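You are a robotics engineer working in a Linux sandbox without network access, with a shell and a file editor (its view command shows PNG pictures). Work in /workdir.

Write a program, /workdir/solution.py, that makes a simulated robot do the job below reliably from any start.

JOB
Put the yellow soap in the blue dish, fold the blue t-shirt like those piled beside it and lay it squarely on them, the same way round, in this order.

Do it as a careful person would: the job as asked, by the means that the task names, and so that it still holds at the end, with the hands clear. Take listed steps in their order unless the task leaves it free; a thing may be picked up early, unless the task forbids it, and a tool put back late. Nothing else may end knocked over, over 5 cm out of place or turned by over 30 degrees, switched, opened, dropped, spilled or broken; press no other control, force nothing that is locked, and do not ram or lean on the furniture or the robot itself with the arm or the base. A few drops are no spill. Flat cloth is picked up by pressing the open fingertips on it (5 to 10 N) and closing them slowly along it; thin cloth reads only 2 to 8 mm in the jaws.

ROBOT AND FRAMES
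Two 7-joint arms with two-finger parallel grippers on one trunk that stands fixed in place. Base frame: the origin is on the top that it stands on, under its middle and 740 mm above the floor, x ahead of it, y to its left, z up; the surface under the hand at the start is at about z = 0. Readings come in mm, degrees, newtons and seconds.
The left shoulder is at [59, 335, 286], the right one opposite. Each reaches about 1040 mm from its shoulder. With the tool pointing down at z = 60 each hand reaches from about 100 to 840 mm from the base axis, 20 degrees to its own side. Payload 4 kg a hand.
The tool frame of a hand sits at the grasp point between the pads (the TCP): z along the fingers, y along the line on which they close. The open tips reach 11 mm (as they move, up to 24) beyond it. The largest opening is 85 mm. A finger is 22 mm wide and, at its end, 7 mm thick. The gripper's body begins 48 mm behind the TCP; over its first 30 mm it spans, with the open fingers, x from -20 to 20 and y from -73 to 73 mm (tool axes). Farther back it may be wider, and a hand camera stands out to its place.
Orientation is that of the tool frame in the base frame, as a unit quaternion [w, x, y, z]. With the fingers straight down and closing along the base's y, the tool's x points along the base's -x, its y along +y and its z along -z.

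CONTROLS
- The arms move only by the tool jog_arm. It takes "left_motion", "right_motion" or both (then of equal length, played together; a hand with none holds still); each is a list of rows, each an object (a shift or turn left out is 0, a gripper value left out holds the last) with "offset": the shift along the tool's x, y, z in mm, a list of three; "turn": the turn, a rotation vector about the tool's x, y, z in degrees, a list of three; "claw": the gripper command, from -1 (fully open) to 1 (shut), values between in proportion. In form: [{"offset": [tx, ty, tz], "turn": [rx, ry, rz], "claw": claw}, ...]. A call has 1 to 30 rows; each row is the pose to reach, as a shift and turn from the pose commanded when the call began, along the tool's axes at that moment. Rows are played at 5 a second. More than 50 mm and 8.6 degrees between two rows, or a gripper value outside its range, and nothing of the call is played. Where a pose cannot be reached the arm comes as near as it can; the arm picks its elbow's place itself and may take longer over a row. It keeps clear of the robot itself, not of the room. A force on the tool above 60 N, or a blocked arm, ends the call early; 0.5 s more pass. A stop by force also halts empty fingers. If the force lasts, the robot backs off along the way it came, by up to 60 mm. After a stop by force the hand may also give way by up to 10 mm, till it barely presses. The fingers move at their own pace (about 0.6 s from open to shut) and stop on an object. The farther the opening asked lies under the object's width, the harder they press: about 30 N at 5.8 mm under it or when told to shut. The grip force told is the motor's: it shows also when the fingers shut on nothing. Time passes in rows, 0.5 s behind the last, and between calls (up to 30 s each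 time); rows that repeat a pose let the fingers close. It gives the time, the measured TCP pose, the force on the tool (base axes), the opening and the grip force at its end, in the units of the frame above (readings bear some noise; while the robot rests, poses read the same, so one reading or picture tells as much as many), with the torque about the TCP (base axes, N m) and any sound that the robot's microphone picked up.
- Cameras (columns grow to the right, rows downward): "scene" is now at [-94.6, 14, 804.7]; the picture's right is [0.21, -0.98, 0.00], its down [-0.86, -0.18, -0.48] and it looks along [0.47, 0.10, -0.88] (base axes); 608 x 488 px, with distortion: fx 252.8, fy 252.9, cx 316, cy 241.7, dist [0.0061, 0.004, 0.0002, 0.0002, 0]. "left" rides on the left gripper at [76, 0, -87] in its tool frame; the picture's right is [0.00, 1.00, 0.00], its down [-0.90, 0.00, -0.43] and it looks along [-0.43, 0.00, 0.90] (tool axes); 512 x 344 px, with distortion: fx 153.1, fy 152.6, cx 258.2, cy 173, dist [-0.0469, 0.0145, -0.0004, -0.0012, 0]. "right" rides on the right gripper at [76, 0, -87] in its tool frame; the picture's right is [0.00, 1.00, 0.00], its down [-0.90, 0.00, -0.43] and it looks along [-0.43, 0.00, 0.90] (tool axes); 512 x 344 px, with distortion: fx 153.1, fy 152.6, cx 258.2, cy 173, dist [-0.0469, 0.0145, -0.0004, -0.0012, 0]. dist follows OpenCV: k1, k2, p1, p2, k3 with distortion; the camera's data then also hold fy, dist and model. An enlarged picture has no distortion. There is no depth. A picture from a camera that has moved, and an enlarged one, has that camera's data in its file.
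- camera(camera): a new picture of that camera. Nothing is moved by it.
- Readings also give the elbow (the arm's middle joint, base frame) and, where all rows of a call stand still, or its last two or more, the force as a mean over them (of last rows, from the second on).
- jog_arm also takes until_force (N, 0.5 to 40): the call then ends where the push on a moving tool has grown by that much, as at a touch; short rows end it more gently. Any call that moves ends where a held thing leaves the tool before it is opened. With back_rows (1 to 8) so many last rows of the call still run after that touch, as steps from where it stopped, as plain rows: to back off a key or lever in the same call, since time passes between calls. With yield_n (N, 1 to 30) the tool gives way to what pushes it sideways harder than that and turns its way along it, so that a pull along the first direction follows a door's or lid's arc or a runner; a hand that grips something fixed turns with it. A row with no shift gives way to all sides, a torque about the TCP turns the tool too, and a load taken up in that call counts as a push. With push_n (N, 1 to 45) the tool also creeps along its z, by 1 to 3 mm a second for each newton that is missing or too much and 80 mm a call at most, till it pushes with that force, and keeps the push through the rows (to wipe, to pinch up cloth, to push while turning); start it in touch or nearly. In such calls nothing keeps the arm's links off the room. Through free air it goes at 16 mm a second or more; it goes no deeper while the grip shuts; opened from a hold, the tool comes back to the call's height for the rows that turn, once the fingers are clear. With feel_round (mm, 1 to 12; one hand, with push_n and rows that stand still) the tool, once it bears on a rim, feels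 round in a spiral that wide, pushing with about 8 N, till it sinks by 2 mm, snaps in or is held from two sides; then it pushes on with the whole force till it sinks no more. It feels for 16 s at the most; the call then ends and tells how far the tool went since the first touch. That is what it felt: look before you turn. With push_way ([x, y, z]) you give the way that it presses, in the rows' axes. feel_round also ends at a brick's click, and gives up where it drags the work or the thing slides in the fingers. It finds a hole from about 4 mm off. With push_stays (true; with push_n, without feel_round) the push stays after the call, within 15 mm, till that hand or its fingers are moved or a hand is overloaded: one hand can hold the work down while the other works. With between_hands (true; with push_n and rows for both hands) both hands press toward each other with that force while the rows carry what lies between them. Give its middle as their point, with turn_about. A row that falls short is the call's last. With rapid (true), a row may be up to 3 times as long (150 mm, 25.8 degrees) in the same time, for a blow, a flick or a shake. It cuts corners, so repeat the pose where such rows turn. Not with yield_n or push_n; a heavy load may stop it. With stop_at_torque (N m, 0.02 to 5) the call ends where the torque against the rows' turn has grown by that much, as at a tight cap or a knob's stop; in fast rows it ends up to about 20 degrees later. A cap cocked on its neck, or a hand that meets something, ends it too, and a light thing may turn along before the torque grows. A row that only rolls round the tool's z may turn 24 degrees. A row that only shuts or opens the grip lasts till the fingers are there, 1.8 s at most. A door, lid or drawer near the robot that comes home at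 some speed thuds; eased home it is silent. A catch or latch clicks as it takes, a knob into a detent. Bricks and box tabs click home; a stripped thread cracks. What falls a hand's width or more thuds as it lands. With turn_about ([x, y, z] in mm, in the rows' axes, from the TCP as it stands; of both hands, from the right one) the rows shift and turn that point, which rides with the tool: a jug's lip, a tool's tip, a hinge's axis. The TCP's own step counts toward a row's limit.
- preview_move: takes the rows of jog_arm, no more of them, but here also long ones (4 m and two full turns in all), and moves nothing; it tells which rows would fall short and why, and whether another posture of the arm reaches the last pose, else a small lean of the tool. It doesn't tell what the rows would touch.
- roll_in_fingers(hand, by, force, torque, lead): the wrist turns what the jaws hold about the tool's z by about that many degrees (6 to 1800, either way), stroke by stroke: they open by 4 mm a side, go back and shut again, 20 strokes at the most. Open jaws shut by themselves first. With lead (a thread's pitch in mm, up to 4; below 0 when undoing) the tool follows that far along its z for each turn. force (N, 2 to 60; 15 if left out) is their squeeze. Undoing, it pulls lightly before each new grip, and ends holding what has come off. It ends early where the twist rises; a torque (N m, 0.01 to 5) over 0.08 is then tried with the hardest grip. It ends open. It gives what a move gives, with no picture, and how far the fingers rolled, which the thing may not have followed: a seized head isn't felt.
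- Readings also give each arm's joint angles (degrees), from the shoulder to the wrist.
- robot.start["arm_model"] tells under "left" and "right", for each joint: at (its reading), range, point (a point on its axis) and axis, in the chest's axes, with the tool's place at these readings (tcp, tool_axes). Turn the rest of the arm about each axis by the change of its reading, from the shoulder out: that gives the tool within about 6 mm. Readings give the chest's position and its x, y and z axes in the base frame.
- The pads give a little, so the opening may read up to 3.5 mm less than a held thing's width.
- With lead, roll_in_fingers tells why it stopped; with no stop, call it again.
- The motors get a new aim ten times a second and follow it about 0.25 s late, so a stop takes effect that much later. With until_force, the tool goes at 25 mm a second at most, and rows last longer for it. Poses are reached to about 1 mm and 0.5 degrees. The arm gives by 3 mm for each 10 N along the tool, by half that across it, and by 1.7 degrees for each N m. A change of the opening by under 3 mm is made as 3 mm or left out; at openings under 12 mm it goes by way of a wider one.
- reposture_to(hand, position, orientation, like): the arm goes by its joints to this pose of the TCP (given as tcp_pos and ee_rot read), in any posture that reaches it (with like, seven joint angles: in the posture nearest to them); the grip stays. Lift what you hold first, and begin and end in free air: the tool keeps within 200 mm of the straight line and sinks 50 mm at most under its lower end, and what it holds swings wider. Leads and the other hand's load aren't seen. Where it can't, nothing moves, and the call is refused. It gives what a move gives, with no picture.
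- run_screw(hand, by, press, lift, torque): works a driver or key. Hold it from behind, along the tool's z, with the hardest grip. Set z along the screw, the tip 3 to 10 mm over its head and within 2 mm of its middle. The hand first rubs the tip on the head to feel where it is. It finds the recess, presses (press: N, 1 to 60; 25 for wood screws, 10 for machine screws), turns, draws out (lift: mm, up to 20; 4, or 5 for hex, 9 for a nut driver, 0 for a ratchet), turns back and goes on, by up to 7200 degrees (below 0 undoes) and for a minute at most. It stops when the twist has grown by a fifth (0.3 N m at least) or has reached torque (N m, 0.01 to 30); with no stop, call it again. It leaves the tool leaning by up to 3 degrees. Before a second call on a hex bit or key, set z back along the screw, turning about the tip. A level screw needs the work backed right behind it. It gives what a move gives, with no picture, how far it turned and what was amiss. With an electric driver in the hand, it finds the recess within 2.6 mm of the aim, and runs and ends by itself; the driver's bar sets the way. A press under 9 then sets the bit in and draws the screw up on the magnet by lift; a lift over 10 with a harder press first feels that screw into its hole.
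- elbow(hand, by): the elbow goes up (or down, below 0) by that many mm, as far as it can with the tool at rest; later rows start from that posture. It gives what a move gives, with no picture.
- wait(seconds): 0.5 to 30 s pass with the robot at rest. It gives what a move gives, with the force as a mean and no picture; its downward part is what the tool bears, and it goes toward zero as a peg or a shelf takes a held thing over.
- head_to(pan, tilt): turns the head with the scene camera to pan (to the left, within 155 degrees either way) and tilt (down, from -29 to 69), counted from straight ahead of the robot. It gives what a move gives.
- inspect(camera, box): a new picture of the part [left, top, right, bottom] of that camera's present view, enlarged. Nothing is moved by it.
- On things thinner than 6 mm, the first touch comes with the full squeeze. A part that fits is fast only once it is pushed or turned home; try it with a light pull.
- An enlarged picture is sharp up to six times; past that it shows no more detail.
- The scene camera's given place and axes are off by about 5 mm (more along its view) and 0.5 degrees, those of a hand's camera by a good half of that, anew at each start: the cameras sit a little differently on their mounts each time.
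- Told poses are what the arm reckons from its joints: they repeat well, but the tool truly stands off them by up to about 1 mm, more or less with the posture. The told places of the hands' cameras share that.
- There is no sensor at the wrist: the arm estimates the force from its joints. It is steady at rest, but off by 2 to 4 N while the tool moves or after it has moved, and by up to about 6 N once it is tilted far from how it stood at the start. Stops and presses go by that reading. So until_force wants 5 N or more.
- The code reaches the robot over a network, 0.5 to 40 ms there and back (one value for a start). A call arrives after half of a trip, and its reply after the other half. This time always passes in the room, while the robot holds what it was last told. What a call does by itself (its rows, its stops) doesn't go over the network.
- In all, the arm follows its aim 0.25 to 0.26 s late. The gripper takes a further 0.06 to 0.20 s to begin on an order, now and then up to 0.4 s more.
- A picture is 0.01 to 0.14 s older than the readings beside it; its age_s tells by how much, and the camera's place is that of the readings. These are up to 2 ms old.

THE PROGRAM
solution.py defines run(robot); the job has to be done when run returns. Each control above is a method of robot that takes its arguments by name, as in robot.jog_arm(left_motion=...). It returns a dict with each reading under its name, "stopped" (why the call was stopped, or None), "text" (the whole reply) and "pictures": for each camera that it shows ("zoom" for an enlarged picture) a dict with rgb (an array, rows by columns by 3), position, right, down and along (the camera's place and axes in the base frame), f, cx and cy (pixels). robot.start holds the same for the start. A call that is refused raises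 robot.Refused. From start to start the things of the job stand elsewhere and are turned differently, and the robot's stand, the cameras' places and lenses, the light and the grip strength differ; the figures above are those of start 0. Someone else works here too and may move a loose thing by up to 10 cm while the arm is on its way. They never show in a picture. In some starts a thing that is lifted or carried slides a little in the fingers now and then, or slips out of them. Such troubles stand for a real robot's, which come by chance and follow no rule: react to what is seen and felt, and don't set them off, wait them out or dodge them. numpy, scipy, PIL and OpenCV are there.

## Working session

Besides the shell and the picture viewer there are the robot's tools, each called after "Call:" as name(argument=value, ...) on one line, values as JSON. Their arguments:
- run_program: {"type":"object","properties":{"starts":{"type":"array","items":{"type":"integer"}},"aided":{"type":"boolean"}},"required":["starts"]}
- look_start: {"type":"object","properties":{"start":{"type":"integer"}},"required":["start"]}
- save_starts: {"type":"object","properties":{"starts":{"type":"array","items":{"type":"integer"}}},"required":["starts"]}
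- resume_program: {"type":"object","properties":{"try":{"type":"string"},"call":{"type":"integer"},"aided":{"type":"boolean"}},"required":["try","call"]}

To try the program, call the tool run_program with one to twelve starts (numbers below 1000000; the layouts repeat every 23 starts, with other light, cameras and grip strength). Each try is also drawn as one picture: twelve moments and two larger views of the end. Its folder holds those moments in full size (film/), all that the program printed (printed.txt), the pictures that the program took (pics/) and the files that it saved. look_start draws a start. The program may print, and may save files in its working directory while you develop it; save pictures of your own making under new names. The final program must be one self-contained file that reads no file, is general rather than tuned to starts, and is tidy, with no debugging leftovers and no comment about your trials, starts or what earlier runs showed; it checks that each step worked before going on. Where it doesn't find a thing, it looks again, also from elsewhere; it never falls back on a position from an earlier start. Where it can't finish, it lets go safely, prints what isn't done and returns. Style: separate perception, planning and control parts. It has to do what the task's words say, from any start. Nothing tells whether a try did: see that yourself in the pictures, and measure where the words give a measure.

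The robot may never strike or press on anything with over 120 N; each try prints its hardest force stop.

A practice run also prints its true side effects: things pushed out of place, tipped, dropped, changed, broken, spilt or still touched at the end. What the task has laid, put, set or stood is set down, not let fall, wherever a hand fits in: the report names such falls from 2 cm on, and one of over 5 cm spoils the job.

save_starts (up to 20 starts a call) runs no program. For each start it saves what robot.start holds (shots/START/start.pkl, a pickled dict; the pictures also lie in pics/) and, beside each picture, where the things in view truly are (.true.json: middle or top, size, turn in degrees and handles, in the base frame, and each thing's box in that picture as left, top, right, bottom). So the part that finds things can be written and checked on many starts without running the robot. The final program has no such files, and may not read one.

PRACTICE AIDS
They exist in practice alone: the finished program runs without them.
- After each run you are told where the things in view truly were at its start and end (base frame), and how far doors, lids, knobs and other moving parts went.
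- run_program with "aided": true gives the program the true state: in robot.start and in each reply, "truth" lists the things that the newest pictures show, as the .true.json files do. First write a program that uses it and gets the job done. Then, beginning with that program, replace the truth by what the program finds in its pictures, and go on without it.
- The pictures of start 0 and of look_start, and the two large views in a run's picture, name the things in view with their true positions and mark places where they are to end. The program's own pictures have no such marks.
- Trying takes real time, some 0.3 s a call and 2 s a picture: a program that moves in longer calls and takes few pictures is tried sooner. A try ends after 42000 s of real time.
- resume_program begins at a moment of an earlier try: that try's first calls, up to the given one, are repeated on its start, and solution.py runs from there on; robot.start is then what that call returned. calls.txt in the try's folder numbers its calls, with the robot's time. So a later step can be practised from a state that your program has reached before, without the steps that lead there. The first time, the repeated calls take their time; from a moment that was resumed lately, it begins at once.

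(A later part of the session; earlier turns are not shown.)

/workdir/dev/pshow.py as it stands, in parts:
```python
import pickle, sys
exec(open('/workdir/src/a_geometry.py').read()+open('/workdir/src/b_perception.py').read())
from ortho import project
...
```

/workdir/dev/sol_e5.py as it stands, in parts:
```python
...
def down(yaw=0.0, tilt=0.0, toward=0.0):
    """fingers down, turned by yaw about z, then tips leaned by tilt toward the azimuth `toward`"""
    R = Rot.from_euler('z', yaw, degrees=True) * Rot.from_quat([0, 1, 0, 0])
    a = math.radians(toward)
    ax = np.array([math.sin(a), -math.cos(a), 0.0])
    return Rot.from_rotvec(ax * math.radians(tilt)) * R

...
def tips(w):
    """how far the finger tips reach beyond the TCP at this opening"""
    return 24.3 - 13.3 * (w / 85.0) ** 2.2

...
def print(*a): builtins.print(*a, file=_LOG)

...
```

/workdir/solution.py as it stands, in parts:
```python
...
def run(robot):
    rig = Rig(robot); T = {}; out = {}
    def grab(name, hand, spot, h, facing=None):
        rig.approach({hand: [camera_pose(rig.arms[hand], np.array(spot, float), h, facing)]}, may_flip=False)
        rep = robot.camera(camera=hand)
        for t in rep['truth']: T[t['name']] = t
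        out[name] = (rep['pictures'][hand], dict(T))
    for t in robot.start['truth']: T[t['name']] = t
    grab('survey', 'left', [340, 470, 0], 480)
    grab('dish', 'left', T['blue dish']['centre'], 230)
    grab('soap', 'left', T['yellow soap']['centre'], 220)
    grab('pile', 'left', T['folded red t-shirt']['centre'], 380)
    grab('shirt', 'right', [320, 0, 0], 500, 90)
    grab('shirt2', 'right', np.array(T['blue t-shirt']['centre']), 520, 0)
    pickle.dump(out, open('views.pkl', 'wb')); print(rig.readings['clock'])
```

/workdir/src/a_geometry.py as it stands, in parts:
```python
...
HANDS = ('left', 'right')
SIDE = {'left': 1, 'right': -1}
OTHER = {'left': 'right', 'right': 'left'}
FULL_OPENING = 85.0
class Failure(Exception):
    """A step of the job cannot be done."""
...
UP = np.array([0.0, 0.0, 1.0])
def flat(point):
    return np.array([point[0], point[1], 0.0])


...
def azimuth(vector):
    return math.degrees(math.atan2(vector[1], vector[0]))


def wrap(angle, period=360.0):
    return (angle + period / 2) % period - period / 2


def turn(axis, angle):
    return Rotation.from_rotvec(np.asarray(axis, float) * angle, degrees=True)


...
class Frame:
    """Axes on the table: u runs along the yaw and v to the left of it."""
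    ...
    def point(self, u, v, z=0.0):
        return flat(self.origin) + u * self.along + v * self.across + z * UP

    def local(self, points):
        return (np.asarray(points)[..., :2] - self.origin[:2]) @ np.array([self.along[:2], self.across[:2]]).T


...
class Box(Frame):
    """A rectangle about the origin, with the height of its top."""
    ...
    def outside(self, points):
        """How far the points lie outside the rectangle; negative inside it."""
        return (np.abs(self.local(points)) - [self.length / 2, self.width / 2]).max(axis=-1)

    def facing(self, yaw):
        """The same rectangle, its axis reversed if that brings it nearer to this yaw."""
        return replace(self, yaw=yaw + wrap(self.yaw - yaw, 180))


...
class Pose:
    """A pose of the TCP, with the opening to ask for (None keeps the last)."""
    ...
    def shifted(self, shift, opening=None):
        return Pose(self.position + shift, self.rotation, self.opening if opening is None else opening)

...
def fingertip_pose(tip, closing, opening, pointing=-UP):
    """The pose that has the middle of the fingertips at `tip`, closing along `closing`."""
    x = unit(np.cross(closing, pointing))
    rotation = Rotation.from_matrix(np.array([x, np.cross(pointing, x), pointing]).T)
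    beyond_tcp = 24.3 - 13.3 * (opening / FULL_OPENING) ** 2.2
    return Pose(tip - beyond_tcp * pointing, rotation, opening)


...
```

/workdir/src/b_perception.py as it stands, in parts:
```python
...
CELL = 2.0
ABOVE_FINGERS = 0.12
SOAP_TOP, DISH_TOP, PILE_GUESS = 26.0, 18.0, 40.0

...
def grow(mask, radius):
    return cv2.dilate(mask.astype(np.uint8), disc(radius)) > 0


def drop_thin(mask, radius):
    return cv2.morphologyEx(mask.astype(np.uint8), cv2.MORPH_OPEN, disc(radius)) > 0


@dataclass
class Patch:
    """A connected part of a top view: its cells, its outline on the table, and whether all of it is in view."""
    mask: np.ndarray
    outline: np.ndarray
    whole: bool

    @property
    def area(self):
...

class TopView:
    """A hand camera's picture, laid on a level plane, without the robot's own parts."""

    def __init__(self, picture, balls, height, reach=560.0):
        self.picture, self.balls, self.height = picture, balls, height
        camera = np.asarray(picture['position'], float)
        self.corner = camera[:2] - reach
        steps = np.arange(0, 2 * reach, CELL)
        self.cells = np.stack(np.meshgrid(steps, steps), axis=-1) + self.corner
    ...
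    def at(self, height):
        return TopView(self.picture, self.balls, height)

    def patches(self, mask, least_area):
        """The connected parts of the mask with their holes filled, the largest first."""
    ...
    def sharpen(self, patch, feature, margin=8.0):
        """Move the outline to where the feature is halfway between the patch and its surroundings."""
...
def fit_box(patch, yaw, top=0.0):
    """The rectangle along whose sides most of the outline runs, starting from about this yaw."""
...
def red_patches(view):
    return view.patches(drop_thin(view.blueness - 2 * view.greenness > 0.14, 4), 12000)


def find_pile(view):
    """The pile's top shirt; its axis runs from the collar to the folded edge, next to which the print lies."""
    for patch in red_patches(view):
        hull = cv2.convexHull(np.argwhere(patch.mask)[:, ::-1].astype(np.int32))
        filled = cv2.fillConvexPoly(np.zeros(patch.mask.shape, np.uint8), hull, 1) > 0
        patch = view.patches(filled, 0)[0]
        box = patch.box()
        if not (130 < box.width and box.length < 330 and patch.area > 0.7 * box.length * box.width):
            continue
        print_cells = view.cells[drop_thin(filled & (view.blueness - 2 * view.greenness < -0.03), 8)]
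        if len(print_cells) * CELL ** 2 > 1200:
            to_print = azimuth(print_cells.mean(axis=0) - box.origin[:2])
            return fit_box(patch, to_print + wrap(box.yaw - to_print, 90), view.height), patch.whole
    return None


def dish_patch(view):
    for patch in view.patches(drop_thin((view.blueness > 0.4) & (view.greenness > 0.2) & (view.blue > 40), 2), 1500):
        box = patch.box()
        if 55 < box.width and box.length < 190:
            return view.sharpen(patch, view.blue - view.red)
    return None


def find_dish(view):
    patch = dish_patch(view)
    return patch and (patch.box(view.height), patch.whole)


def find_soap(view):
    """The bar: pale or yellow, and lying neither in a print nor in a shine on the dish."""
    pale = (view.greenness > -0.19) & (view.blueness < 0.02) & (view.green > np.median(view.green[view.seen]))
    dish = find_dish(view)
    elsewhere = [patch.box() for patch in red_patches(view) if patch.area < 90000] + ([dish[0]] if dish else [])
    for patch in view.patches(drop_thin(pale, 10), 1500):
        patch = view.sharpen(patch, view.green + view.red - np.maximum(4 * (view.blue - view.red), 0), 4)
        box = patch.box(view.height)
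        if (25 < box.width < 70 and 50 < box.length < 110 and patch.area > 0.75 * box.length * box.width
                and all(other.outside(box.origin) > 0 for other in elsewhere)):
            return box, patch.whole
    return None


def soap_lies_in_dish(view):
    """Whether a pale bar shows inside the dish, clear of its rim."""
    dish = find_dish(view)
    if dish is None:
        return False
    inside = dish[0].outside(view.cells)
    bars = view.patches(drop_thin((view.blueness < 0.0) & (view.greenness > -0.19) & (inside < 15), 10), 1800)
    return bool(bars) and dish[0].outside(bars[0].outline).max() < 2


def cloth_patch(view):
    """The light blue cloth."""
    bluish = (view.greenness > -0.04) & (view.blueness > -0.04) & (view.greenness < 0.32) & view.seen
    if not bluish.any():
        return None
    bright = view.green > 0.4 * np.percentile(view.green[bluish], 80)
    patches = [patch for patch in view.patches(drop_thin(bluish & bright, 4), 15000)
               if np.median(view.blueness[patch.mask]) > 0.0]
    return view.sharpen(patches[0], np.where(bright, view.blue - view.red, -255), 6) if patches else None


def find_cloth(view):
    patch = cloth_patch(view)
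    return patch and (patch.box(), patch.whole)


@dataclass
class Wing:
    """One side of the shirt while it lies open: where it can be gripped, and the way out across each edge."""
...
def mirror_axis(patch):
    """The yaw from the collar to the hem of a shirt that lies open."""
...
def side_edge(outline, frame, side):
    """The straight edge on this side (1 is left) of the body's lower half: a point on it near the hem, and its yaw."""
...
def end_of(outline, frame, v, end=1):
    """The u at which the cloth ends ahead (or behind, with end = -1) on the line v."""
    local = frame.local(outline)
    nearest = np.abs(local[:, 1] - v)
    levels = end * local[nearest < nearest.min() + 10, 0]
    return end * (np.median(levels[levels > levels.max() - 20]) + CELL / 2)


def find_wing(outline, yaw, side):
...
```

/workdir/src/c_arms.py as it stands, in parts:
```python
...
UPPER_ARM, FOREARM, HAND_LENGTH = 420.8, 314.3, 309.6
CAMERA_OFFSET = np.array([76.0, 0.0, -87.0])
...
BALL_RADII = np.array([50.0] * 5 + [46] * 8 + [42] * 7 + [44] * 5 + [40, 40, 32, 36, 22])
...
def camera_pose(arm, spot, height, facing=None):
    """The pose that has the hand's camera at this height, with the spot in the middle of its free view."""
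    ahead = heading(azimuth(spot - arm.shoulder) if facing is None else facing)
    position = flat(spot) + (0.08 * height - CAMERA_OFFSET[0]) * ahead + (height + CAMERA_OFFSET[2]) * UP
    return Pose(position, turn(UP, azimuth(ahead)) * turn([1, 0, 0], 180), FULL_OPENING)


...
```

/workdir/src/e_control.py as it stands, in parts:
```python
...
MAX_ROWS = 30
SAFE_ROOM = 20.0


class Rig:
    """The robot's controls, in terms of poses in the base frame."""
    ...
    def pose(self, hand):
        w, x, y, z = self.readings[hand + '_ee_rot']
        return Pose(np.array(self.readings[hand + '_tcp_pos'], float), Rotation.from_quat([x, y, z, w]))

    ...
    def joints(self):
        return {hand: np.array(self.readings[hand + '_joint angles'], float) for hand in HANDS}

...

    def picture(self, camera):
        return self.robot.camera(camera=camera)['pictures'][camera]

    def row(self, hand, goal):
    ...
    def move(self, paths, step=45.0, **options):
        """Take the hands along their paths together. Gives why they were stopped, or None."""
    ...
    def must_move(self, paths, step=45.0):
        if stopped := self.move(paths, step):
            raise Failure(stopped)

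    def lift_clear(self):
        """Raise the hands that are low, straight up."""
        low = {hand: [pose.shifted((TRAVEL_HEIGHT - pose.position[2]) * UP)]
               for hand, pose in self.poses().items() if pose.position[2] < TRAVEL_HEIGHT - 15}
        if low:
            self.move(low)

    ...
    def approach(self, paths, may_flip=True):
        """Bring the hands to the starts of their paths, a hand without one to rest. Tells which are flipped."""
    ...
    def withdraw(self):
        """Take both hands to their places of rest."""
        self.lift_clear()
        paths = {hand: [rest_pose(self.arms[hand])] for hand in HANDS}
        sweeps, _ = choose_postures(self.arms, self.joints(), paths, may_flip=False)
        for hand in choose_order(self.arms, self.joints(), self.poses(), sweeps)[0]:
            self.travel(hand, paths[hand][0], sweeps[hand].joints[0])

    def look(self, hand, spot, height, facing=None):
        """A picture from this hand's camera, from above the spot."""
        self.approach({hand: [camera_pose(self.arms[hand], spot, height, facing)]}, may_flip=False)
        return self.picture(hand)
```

View /workdir/dev/m.png

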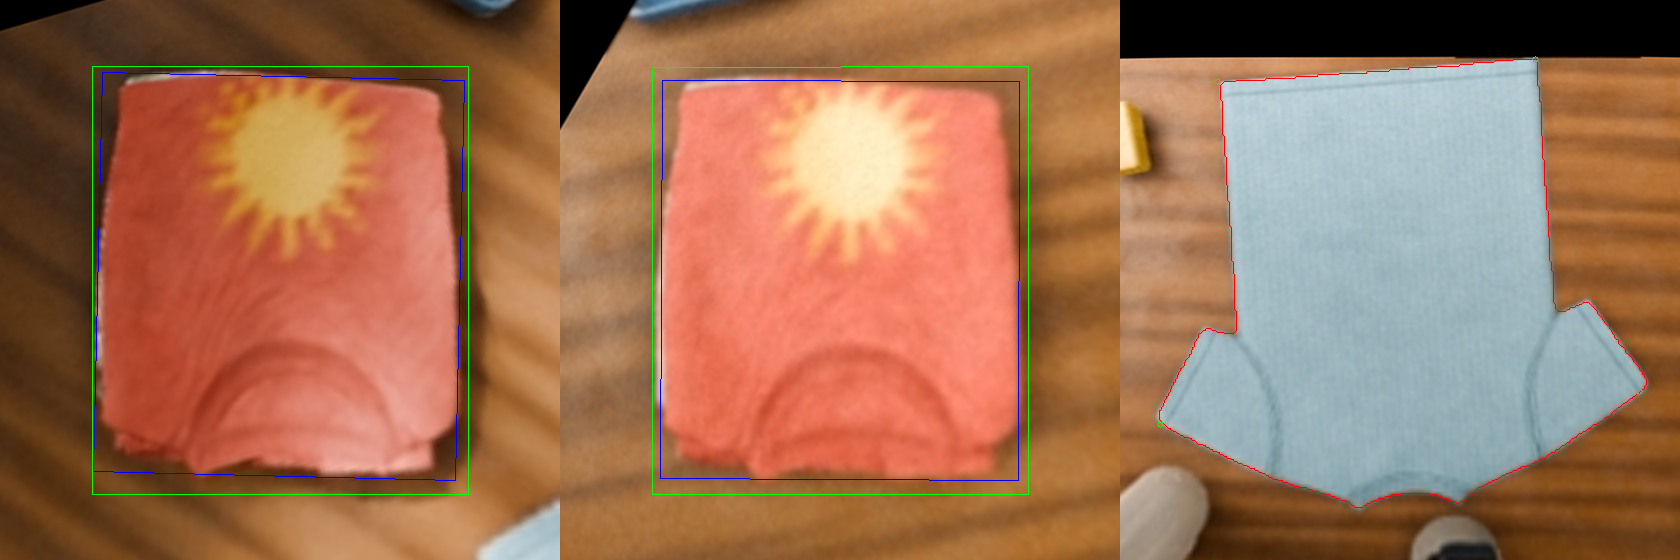

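```bash
cd /workdir; cat > src/d_plans.py <<'E'


# ======================================================================== planning: the moves

@dataclass(frozen=True)
class Pinch:
    """How an edge of cloth is taken and put down."""
    opening: float      # of the fingers as they come down astride the edge
    inset: float        # of the inner finger from the edge
    thickness: float    # of the cloth under the inner finger
    landing: float      # height of the fingertips over the support when they let go
    wipe: float         # how far they go on as they open, to lay the edge flat


SIDE_PINCH = Pinch(opening=40, inset=28, thickness=3, landing=12, wipe=45)
HEM_PINCH = Pinch(opening=52, inset=38, thickness=7, landing=24, wipe=45)
PACKET_PINCH = Pinch(opening=54, inset=38, thickness=10, landing=18, wipe=40)
HOVER = 100.0
CREASE_ALLOWANCE = 6.0
HEM_SHORT, HEM_MARGIN, HEM_DRAG = 30.0, 30.0, 40.0
PACKET_MARGIN, PACKET_STUB, PACKET_LEAN, PACKET_PITCH, PACKET_DRAG = 36.0, 30.0, 28.0, 30.0, 12.0


@dataclass
class ClothPath:
    """One hand's poses for each stage of a move of cloth."""
    reach: list
    pinch: list
    carry: list
    release: list

    def outline(self):
        return self.reach + self.carry + self.release

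    def flipped(self):
        return ClothPath(*([pose.flipped() for pose in stage] for stage in vars(self).values()))


def edge_grip(edge, outward, pinch, fingers=-UP):
    """Come down astride the edge, and close slowly toward the inner finger."""
    lower_corner = 11 * np.linalg.norm(fingers[:2])
    middle = flat(edge) + outward * (pinch.opening / 2 - pinch.inset) + (pinch.thickness + 2 + lower_corner) * UP
    touch = fingertip_pose(middle, outward, pinch.opening, fingers)
    openings = [pinch.opening, *np.linspace(pinch.opening, 13, round((pinch.opening - 9) / 4)), 0, 0, 0]
    shifts = np.linspace(0, pinch.opening / 2 - 2, len(openings) + 1)[1:]
    return ([touch.shifted(HOVER * UP), touch.shifted(20 * UP), touch],
            [touch.shifted(-outward * shift, opening) for shift, opening in zip(shifts, openings)])


def release_steps(pinch):
    """Way ahead, rise and opening: the trailing finger lays the edge flat, backs off it and leaves."""
    return ((8, 0, 20), (16, 0, 40), (pinch.wipe, 0, 40), (pinch.wipe - 10, 20, 40), (pinch.wipe - 10, 85, 40))


def plan_flap(edge, outward, crease, toward_flap, pinch, drag=np.zeros(3)):
    """Take the edge, pull the cloth by `drag`, and lay the edge down at its mirror image across the crease."""
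    reach, closing = edge_grip(edge, outward, pinch)
    held = flat(edge) - outward * pinch.inset + drag
    radius = (held - drag - crease) @ toward_flap
    swing = 2 * wrap(azimuth(toward_flap) - azimuth(outward))
    carry = [fingertip_pose(held + shift + (pinch.thickness + 7) * UP, outward, 0) for shift in (-drag, 0)]
    for share in np.linspace(0, 1, 7)[1:]:
        cos, sin = math.cos(share * math.pi), math.sin(share * math.pi)
        slack = radius / (abs(cos) ** 1.3 + abs(sin) ** 1.3) ** (1 / 1.3)
        tip = held + toward_flap * (slack * cos - radius) + (pinch.landing + 0.9 * slack * sin) * UP
        carry.append(fingertip_pose(tip, turn(UP, swing * share).apply(outward), 0))
    release = [carry[-1].shifted(rise * UP - ahead * toward_flap, opening) for ahead, rise, opening in release_steps(pinch)]
    return ClothPath(reach, closing, carry, release)


def plan_side_fold(wing, side, flap_width, drag):
    """The hand on that side takes the hem's corner, and the other one reaches across for the sleeve."""
    near = 'left' if wing.outward[1] > 0 else 'right'
    to_hem = side * np.cross(wing.outward, UP)
    crease = wing.hem_corner - wing.outward * flap_width
    edges = {near: (wing.hem_corner - 20 * to_hem, wing.outward),
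             OTHER[near]: (wing.cuff_corner + 30 * wing.along_cuff, side * np.cross(UP, wing.along_cuff))}
    return {hand: plan_flap(*edge, crease, wing.outward, SIDE_PINCH, drag) for hand, edge in edges.items()}


def plan_hem_fold(strip, outline):
    """Both hands take the hem and lay it just short of the collar's tips."""
    collar = strip.local(outline)[:, 0].min()
    paths = {}
    for hand in HANDS:
        v = SIDE[hand] * (strip.width / 2 - HEM_MARGIN)
        hem = end_of(outline, strip, v)
        paths[hand] = plan_flap(strip.point(hem, v), strip.along, strip.point((hem + collar + HEM_SHORT) / 2, v),
                                strip.along, HEM_PINCH, HEM_DRAG * strip.along)
    return paths


def plan_turn(packet, goal, angle):
    """Open fingers come down on the packet's middle, and slide it to the goal as they turn."""
    touch = fingertip_pose(packet.point(0, 0, packet.top), packet.across, FULL_OPENING)
    slide = [Pose(touch.position + flat(goal - packet.origin) * share, turn(UP, angle * share) * touch.rotation)
             for share in np.linspace(0, 1, 7)[1:]]
    return ClothPath([touch.shifted(HOVER * UP), touch.shifted(20 * UP), touch], [], slide, [slide[-1].shifted(HOVER * UP)])


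def finger_way(frame, lean, pitch):
    """Fingers leaned from straight down toward the frame's left, and pitched toward its back."""
    lean, pitch = np.radians(lean), np.radians(pitch)
    return (np.multiply.outer(np.sin(lean), frame.across) - np.multiply.outer(np.cos(lean) * np.sin(pitch), frame.along)
            - np.multiply.outer(np.cos(lean) * np.cos(pitch), UP))


def reaching_pose(arms, hand, tip, frame, lean, pitch):
    """The hold on an edge across the frame that is nearest to this lean and pitch and within the arm's reach."""
    leans, pitches = (grid.ravel() for grid in np.meshgrid(np.arange(-74, 76, 2.0), np.arange(-50, 82, 2.0)))
    ways = finger_way(frame, leans, pitches)
    wrists = tip - (HAND_LENGTH + 24) * ways
    shoulder, other_column = arms[hand].shoulder, arms[OTHER[hand]].shoulder[:2]
    span = np.linalg.norm(wrists - shoulder, axis=1)
    links = np.concatenate([np.linspace(tip - 90 * ways, wrists, 6), np.linspace(wrists, shoulder, 12)])
    to_column = np.linalg.norm(links[..., :2] - other_column, axis=-1).min(axis=0)
    lack = np.maximum([span - (UPPER_ARM + FOREARM - 25), 290 - span, 135 - to_column, tip[2] + 90 - wrists[:, 2]], 0)
    best = np.argmin(200 * lack.sum(axis=0) + (leans - lean) ** 2 + 0.4 * (pitches - pitch) ** 2)
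    return fingertip_pose(tip, -turn(frame.across, pitches[best]).apply(frame.along), 0, ways[best])


def plan_lay(arms, hand, packet, outline, pile):
    """Lift the packet by the folded edge at its back, and lay it on the pile from the collar on.

    That turns it over. The hand that is farther from the pile leans, to reach past the other arm.
    """
    pinch, pile_side = PACKET_PINCH, np.sign(pile.origin[1])
    lean = 0.0 if SIDE[hand] == pile_side else pile_side * PACKET_LEAN
    v = SIDE[hand] * (packet.width / 2 - PACKET_MARGIN)
    edge = end_of(outline, packet, v, -1)
    hang = packet.length - PACKET_STUB
    high, low = pile.top + hang + 35, pile.top + pinch.landing + 11 * math.sin(math.radians(abs(lean)))
    first, last = -packet.length / 2 - PACKET_DRAG, packet.length / 2 - PACKET_STUB
    past_column = Frame(flat(arms['left'].shoulder) * [1, pile_side, 0] + [250, 0, 0],
                        packet.yaw + wrap(pile.yaw - packet.yaw) / 2)

    def held(frame, u, z, pitch=0.0):
        return reaching_pose(arms, hand, frame.point(u, v, z), frame, lean, pitch)

    reach, closing = edge_grip(packet.point(edge, v), -packet.along, pinch, finger_way(packet, lean, 0))
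    carry = [held(packet, edge + pinch.inset + hang * ahead, z)
             for ahead, z in ((0, 30), (0.15, 30 + 0.45 * hang), (0.3, 30 + 0.85 * hang), (0.3, high))]
    carry += [held(past_column, 0, high), held(pile, 30, high), *[held(pile, first, high)] * 3]
    carry += [held(pile, first + (last - first) * share,
                   pile.top + (low - pile.top) * share + (hang - 5) * (1 - share ** 1.2), PACKET_PITCH * share)
              for share in np.linspace(0, 1, 7)]
    release = [replace(held(pile, last + ahead, low + rise, PACKET_PITCH), opening=opening)
               for ahead, rise, opening in release_steps(pinch)]
    return ClothPath(reach, closing, carry, release)


SOAP_GRIP_HEIGHT, SOAP_CLEARANCE = 13.0, 9.0


def soap_hold(box, lift, width):
    """The hold on a bar of this width that lies as the box does, raised by `lift`."""
    return replace(fingertip_pose(box.point(0, 0, SOAP_GRIP_HEIGHT + lift), -box.across, width), opening=0)


def soap_carry_height(soap, dish, pile):
    """As low as the things on the way allow."""
    passes_pile = pile.outside(np.linspace(soap.origin, dish.origin, 20)).min() < soap.length / 2 + 15
    return (pile.top if passes_pile else dish.top + 6) + SOAP_CLEARANCE - 2 * passes_pile
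E
python - <<'E'
s=open('/workdir/src/e_control.py').read()
s=s.replace('''    def picture(self, camera):
        return self.robot.camera(camera=camera)['pictures'][camera]
''','''    def view(self, hand, height):
        """What this hand's camera sees now, as a top view of the plane at this height."""
        balls = [ball for other, joints in self.joints().items()
                 for ball in list(zip(self.arms[other].balls(joints), BALL_RADII))[:20 if other == hand else None]]
        return TopView(self.robot.camera(camera=hand)['pictures'][hand], balls, height)
''')
a=s.index("    def look(self")
s=s[:a]+'''    def look(self, hand, spot, distance, height, facing=None):
        """A top view of the plane at this height, from this far above the spot."""
        self.approach({hand: [camera_pose(self.arms[hand], spot, height + distance, facing)]}, may_flip=False)
        return self.view(hand, height)

    def feel_down(self, hand, depth, step=4.0):
        """Lower the hand by this much at most. Tells whether it met something."""
        return self.move({hand: [self.pose(hand).shifted(-depth * UP)]}, step, until_force=6) is not None

    def reach_cloth(self, paths):
        """Bring the fingertips down on the cloth. Gives the paths in the finger order that the arms took."""
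        flipped = self.approach({hand: path.outline() for hand, path in paths.items()})
        paths = {hand: path.flipped() if flipped[hand] else path for hand, path in paths.items()}
        self.must_move(stage(paths, 'reach'), 30.0)
        return paths

    def holds_cloth(self, hand):
        return 1.0 < self.opening(hand) < 25.0

    def let_go(self, hands=HANDS, opening=60.0):
        """Open the fingers where they are, and go up."""
        self.move({hand: [self.pose(hand).shifted(0, max(opening, self.opening(hand)))] * 2 for hand in hands})
        self.lift_clear()

    def move_cloth(self, paths):
        """Pinch, carry and release. Tells whether every hand got hold of the cloth."""
        paths = self.reach_cloth(paths)
        self.move(stage(paths, 'pinch'), push_n=7)
        if not all(self.holds_cloth(hand) for hand in paths):
            self.let_go(paths)
            return False
        self.carry(stage(paths, 'carry'))
        self.move(stage(paths, 'release'), 25.0)
        return True

    def carry(self, paths):
        """Follow the paths for as long as a hand holds the cloth."""
        while stopped := self.move(paths, 35.0):
            holding = [hand for hand in paths if self.holds_cloth(hand)]
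            if len(holding) in (0, len(paths)):
                raise Failure(stopped)
            done = min(range(len(paths[holding[0]])),
                       key=lambda k: np.linalg.norm(paths[holding[0]][k].position - self.pose(holding[0]).position))
            paths = {hand: path[done:] for hand, path in paths.items()}

    def slide_cloth(self, paths):
        """Press the open fingertips on the cloth, and take it along over the table."""
        paths = self.reach_cloth(paths)
        self.move({hand: [path.reach[-1]] * 5 + path.carry for hand, path in paths.items()}, push_n=TURN_PRESS)
        self.lift_clear()


def stage(paths, name):
    return {hand: getattr(path, name) for hand, path in paths.items()}
'''
s=s.replace("SAFE_ROOM = 20.0","SAFE_ROOM = 20.0\nTURN_PRESS = 6.0")
open('/workdir/src/e_control.py','w').write(s)
s=open('/workdir/src/b_perception.py').read()
s=s.replace('''def cloth_patch(view):''','''def dish_is_at(view, dish):
    """Whether as much of the dish as is in view lies where it is expected."""
    free = view.seen & ~grow((view.greenness > -0.19) & (view.blueness < 0.2), 4)
    expected, blue = free & (dish.outside(view.cells) < 0), free & (view.blueness > 0.2) & (view.greenness > 0.1)
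    blue &= dish.outside(view.cells) < 25
    return expected.sum() * CELL ** 2 > 2500 and (expected & blue).sum() > 0.78 * (expected | blue).sum()


def cloth_patch(view):''')
s=s.replace('''def find_cloth(view):
    patch = cloth_patch(view)
    return patch and (patch.box(), patch.whole)
''','''def find_cloth(view):
    patch = cloth_patch(view)
    if patch is None:
        return None
    low, high = patch.outline.min(axis=0), patch.outline.max(axis=0)
    return Sighting(Box(flat((low + high) / 2), 0.0, *(high - low)), patch, view)
''')
s=s.replace('''class TopView:''','''@dataclass
class Sighting:
    box: Box
    patch: Patch
    view: 'TopView'


class TopView:''')
s=s.replace("return fit_box(patch, to_print + wrap(box.yaw - to_print, 90), view.height), patch.whole","return Sighting(fit_box(patch, to_print + wrap(box.yaw - to_print, 90), view.height), patch, view)")
a=s.index("def dish_patch"); b=s.index("def dish_is_at")
s=s[:a]+'''def find_dish(view):
    for patch in view.patches(drop_thin((view.blueness > 0.4) & (view.greenness > 0.2) & (view.blue > 40), 2), 1500):
        box = patch.box()
        if 55 < box.width and box.length < 190:
            patch = view.sharpen(patch, view.blue - view.red)
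            return Sighting(patch.box(view.height), patch, view)
    return None


def find_soap(view):
    """The pale yellow bar; a print on a shirt is not it, and a shine in the dish only if there is nothing else."""
    pale = (view.greenness > -0.19) & (view.blueness < 0.02) & (view.green > np.median(view.green[view.seen]))
    shirts = [patch.box() for patch in red_patches(view) if patch.area < 90000]
    bars = []
    for patch in view.patches(drop_thin(pale, 10), 1500):
        patch = view.sharpen(patch, view.green + view.red - np.maximum(4 * (view.blue - view.red), 0), 4)
        box = patch.box(view.height)
        if (25 < box.width < 70 and 50 < box.length < 110 and patch.area > 0.75 * box.length * box.width
                and all(shirt.outside(box.origin) > 0 for shirt in shirts)):
            bars.append(Sighting(box, patch, view))
    return min(bars, key=lambda bar: np.median(view.blueness[bar.patch.mask]), default=None)


def soap_lies_in(dish):
    """Whether the bar shows inside the sighted dish, clear of its rim."""
    soap = find_soap(dish.view.at(SOAP_TOP))
    return soap is not None and dish.box.outside(soap.patch.outline).max() < -2


'''+s[b:]
open('/workdir/src/b_perception.py','w').write(s)
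E
cat > src/f_job.py <<'E'


# ======================================================================== the job

LOOKOUTS = ((340, 470), (320, 0), (340, -470), (180, 640), (430, 230), (430, -230), (180, -640))
LOOKOUT_HEIGHT = 500.0
TRIES = 4


def hand_for(spot):
    return 'left' if spot[1] > 180 else 'right'


class Job:
    def __init__(self, robot):
        self.rig = Rig(robot)
        self.survey = []
        self.pile = None
        self.shirt_yaw = self.half_width = self.hem_line = None

    # ------------------------------------------------------------ looking

    def leads(self, find, height, hint):
        """Places worth a close look: the hint, then what pictures from high up show, the earlier ones first."""
        if hint is not None:
            yield hint
        fresh = (self.look_out(np.array([*spot, 0.0])) for spot in LOOKOUTS)
        for view in itertools.chain(list(self.survey), fresh):
            if sighting := find(view.at(height)):
                yield sighting.box.origin

    def look_out(self, spot):
        self.survey.insert(0, self.rig.look(hand_for(spot), spot, LOOKOUT_HEIGHT, 0.0))
        return self.survey[0]

    def locate(self, name, find, height, distance, hint=None, facing=None):
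        """See the whole thing from right above it."""
        for spot in self.leads(find, height, hint):
            for attempt in range(3):
                try:
                    view = self.rig.look(hand_for(spot), spot, distance * (1 + 0.07 * attempt), height, facing)
                except Failure:
                    break
                if (sighting := find(view)) is None:
                    break
                if sighting.patch.whole and np.linalg.norm(sighting.box.origin - flat(spot)) < 0.25 * distance:
                    return sighting
                spot = sighting.box.origin
        raise Failure(f'the {name} was not found')

    def locate_pile(self):
        height = self.pile.top if self.pile else PILE_GUESS
        sighting = self.locate('pile', find_pile, height - PILE_EDGE, 350, self.pile and self.pile.origin)
        self.pile = replace(sighting.box, top=height)
        return sighting

    def locate_cloth(self, height, distance, hint=None):
        return self.locate('blue t-shirt', find_cloth, height, distance, hint, 0.0)

    def measure_pile(self):
        """Find the pile, and feel how high it is."""
        sighting = self.locate_pile()
        hand, spot = hand_for(self.pile.origin), self.pile.point(0.2 * self.pile.length, 0)
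        above = fingertip_pose(spot + (PILE_GUESS + 45) * UP, np.cross(spot - self.rig.arms[hand].shoulder, UP), 0)
        self.rig.approach({hand: [above.shifted(60 * UP), above]})
        self.rig.must_move({hand: [replace(self.rig.pose(hand), position=above.position)]})
        if not self.rig.feel_down(hand, PILE_GUESS + 40):
            raise Failure('the top of the pile was not felt')
        top = self.rig.pose(hand).position[2] - above.position[2] + PILE_GUESS + 45
        self.pile = replace((find_pile(sighting.view.at(top - PILE_EDGE)) or sighting).box, top=top)

    # ------------------------------------------------------------ the soap

    def put_soap_in_dish(self):
        self.measure_pile()
        dish_spot = soap_spot = None
        for _ in range(TRIES + 2):
            dish = self.locate('dish', find_dish, DISH_TOP, 210, dish_spot)
            if soap_lies_in(dish):
                return
            soap = self.locate('soap', find_soap, SOAP_TOP, 200, soap_spot).box
            dish_spot, soap_spot = dish.box.origin, soap.origin
            hand = hand_for(soap.origin)
            if soap := self.pick_soap(hand, soap, dish.box):
                self.place_soap(hand, soap, dish.box)
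        raise Failure('the soap did not come to lie in the dish')

    def pick_soap(self, hand, soap, dish):
        """Gives where the bar lay, if it is now in the fingers."""
        rig = self.rig
        outward = azimuth(dish.origin - rig.arms[hand].shoulder)
        soap = soap.facing((dish.facing(azimuth(dish.origin - soap.origin)).yaw + outward) / 2)
        rig.approach({hand: [camera_pose(rig.arms[hand], soap.origin, 210, soap.yaw)]}, may_flip=False)
        rig.must_move({hand: [camera_pose(rig.arms[hand], soap.origin, 175, soap.yaw)] * 2})
        again = find_soap(rig.view(hand, SOAP_TOP))
        if again is None or not again.patch.whole or abs(wrap(again.box.yaw - soap.yaw, 180)) > 30:
            return None
        soap = again.box.facing(soap.yaw)
        on_dish = dish.outside(soap.origin) < 20
        opening = min(soap.width + (14 if on_dish else 28), FULL_OPENING)
        rig.must_move({hand: [replace(soap_hold(soap, lift, soap.width), opening=opening) for lift in (55, 32)]})
        if rig.feel_down(hand, 32 - 5 * on_dish) and not on_dish:
            return None
        rig.move({hand: [rig.pose(hand).shifted(0, 0)] * 2})
        if abs(rig.opening(hand) - soap.width) > 10:
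            rig.let_go([hand], opening)
            return None
        return soap

    def place_soap(self, hand, soap, dish):
        rig, width = self.rig, self.rig.opening(hand)
        dish = dish.facing(soap.yaw)
        lift = soap_carry_height(soap, dish, self.pile)
        short_of_dish = soap_hold(dish, lift, width).shifted(-(CAMERA_OFFSET[0] + 5) * dish.along)
        stopped = rig.move({hand: [soap_hold(soap, lift, width), short_of_dish, short_of_dish]}, 30.0)
        if not stopped and not dish_is_at(rig.view(hand, DISH_TOP), dish):
            stopped = rig.move({hand: [soap_hold(soap, lift, width)]}, 30.0) or 'the dish has moved'
        stopped = stopped or rig.move({hand: [soap_hold(dish, lift, width), soap_hold(dish, 18, width)]}, 25.0)
        if rig.opening(hand) > width - 10:
            rig.feel_down(hand, rig.pose(hand).position[2] - soap_hold(dish, -4, width).position[2], 2.5)
        rig.let_go([hand], width + 10)

    # ------------------------------------------------------------ the shirt

    def fold_sides(self):
        """Fold both sides in, to the pile's width."""
        cloth = self.locate_cloth(3, 540)
        outline, yaw = cloth.patch.outline, mirror_axis(cloth.patch)
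        edges = [side_edge(outline, Frame(np.zeros(3), yaw), side) for side in (1, -1)]
        body = Frame((edges[0].origin + edges[1].origin) / 2, edges[0].yaw + wrap(edges[1].yaw - edges[0].yaw) / 2)
        half_width = body.local(edges[0].origin)[1]
        self.shirt_yaw, self.hem_line = body.yaw, body.origin[0]
        neck = body.point(body.local(outline)[:, 0].min(), 0)
        first = -1 if neck[1] > 0 else 1
        flap = half_width - self.pile.width / 2 - CREASE_ALLOWANCE
        cloth = self.fold_side(cloth, first, flap, np.array([0, -neck[1], 0.0]))
        return self.fold_side(cloth, -first, flap, np.zeros(3))

    def fold_side(self, cloth, side, flap, drag):
        for _ in range(TRIES):
            wing = find_wing(cloth.patch.outline, self.shirt_yaw, side)
            if wing is None:
                raise Failure('a sleeve was not found')
            folded = self.rig.move_cloth(plan_side_fold(wing, side, flap, drag))
            cloth = self.locate_cloth(6, 540, cloth.box.origin + folded * (drag - 80 * wing.outward))
            if folded:
                return cloth
        raise Failure('the side of the shirt could not be gripped')

    def fold_hem(self, cloth):
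        for _ in range(TRIES):
            strip = fit_box(cloth.patch, self.shirt_yaw)
            if self.rig.move_cloth(plan_hem_fold(strip, cloth.patch.outline)):
                self.shirt_yaw = strip.yaw
                return self.locate_cloth(12, 380, strip.point(HEM_DRAG - strip.length / 4, 0))
            cloth = self.locate_cloth(6, 540, cloth.box.origin)
        raise Failure('the hem could not be gripped')

    def turn_packet(self, cloth):
        """Turn the folded shirt on the table, so that its folded edge faces the robot."""
        packet = fit_box(cloth.patch, self.shirt_yaw, PACKET_TOP)
        goal = np.array([self.hem_line - packet.length / 2, 100 * np.sign(self.pile.origin[1]), 0])
        hand = OTHER[hand_for(self.pile.origin)]
        self.rig.slide_cloth({hand: plan_turn(packet, goal, -SIDE[hand] * 180 - packet.yaw)})
        self.shirt_yaw = 0.0
        return self.locate_cloth(12, 380, goal)

    def lay_on_pile(self, cloth):
        for _ in range(TRIES):
            self.locate_pile()
            packet = fit_box(cloth.patch, self.shirt_yaw)
            paths = {hand: plan_lay(self.rig.arms, hand, packet, cloth.patch.outline, self.pile) for hand in HANDS}
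            if self.rig.move_cloth(paths):
                return self.locate('blue t-shirt', find_cloth, self.pile.top + 12, 330, self.pile.origin)
            cloth = self.locate_cloth(12, 380, packet.origin)
        raise Failure('the folded shirt could not be gripped')

    def fold_and_pile(self):
        self.lay_on_pile(self.turn_packet(self.fold_hem(self.fold_sides())))


def run(robot):
    job = Job(robot)
    job.put_soap_in_dish()
    job.fold_and_pile()
    job.rig.withdraw()
E
sed -i 's/^SOAP_TOP, DISH_TOP, PILE_GUESS = 26.0, 18.0, 40.0/SOAP_TOP, DISH_TOP, PACKET_TOP, PILE_GUESS, PILE_EDGE = 26.0, 18.0, 20.0, 40.0, 10.0/' src/b_perception.py
cat > src/build.sh <<'E'
#!/bin/sh
# build.sh [overlay]: solution.py from the parts, with a practice overlay if given
cd /workdir; cat src/a_geometry.py src/b_perception.py src/c_arms.py src/d_plans.py src/e_control.py src/f_job.py $@ > solution.py
E
chmod +x src/build.sh
```

```text
(no output)
```

```bash
cd /workdir; python - <<'E'
s=open('/workdir/src/f_job.py').read()
s=s.replace('''            if soap := self.pick_soap(hand, soap, dish.box):
                self.place_soap(hand, soap, dish.box)
''','''            outward = azimuth(dish_spot - self.rig.arms[hand].shoulder)
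            dish = dish.box.facing(outward + np.clip(wrap(azimuth(dish_spot - soap_spot) - outward), -45, 45))
            if soap := self.pick_soap(hand, soap.facing(outward + wrap(dish.yaw - outward) / 2), dish):
                self.place_soap(hand, soap, dish)
''')
s=s.replace('''        outward = azimuth(dish.origin - rig.arms[hand].shoulder)
        soap = soap.facing((dish.facing(azimuth(dish.origin - soap.origin)).yaw + outward) / 2)
''','').replace("        dish = dish.facing(soap.yaw)\n","").replace("(14 if on_dish else 28)","(14 if on_dish else 24)")
open('/workdir/src/f_job.py','w').write(s)
E
cat > dev/log.py <<'E'


# ---- practice overlay: logging
import time, pickle, builtins, traceback, os
T0 = time.time(); _LOG = open('log.txt', 'w', buffering=1); TRUTH = {}; STATE = {'n': 0}
def log(*a): builtins.print(*a, file=_LOG)
def rr(x): return np.round(np.asarray(x, float)).astype(int).tolist()
class Spy:
    def __init__(s, r): s.r = r; s.start = r.start; s.Refused = r.Refused
    def __getattr__(s, k):
        def call(**kw):
            STATE['n'] += 1
            try: rep = getattr(s.r, k)(**kw)
            except s.r.Refused as e:
                log(STATE['n'], k, 'REFUSED', e); raise
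            for t in rep.get('truth') or []: TRUTH[t['name']] = t
            if 'clock' in rep and k != 'camera':
                hs = [h for h in HANDS if h + '_motion' in kw or kw.get('hand') == h]
                log(STATE['n'], k[:3], f"t={rep['clock']} real={time.time()-T0:.0f}", *[f"{h[0].upper()}{rr(rep[h+'_tcp_pos'])} F{rr(rep[h+'_wrist_force'])} w={rep[h+'_grip_width']} g={rep[h+'_finger_force']}" for h in hs],
                    *[x for x in kw if 'motion' not in x and k == 'jog_arm'], rep['stopped'] or '', *[l for l in rep['text'].split('\n') if 'reach' in l or 'short' in l or 'would' in l or 'ound' in l])
            return rep
        return call
_locate = Job.locate
def locate(self, name, *a, **k):
    s = _locate(self, name, *a, **k); b = s.box
    t = TRUTH.get({'pile': 'folded red t-shirt', 'dish': 'blue dish', 'soap': 'yellow soap'}.get(name, name))
    log('SEEN', name, rr(b.origin[:2]), rr([b.yaw, b.length, b.width]), 'truth', t and {k: (rr(v) if not isinstance(v, str) else v) for k, v in t.items() if k != 'name' and not isinstance(v, dict)})
    if 't-shirt' in name:
        STATE['v'] = STATE.get('v', 0) + 1
        pickle.dump({'picture': s.view.picture, 'balls': s.view.balls, 'height': s.view.height, 'truth': dict(TRUTH), 'box': (b.origin, b.yaw)}, open(f'cloth{STATE["v"]}.pkl', 'wb'))
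    return s
Job.locate = locate
E
cat > dev/o_soap.py <<'E'
def run(robot):
    job = Job(Spy(robot))
    job.put_soap_in_dish()
    log(job.pile, TRUTH.get('folded red t-shirt'))
    c = job.locate_cloth(3, 540)
    job.look_out(np.array([340., 400, 0]))
E
src/build.sh dev/log.py dev/o_soap.py; python -c "import ast;ast.parse(open('solution.py').read())"
```

```text
(no output)
```

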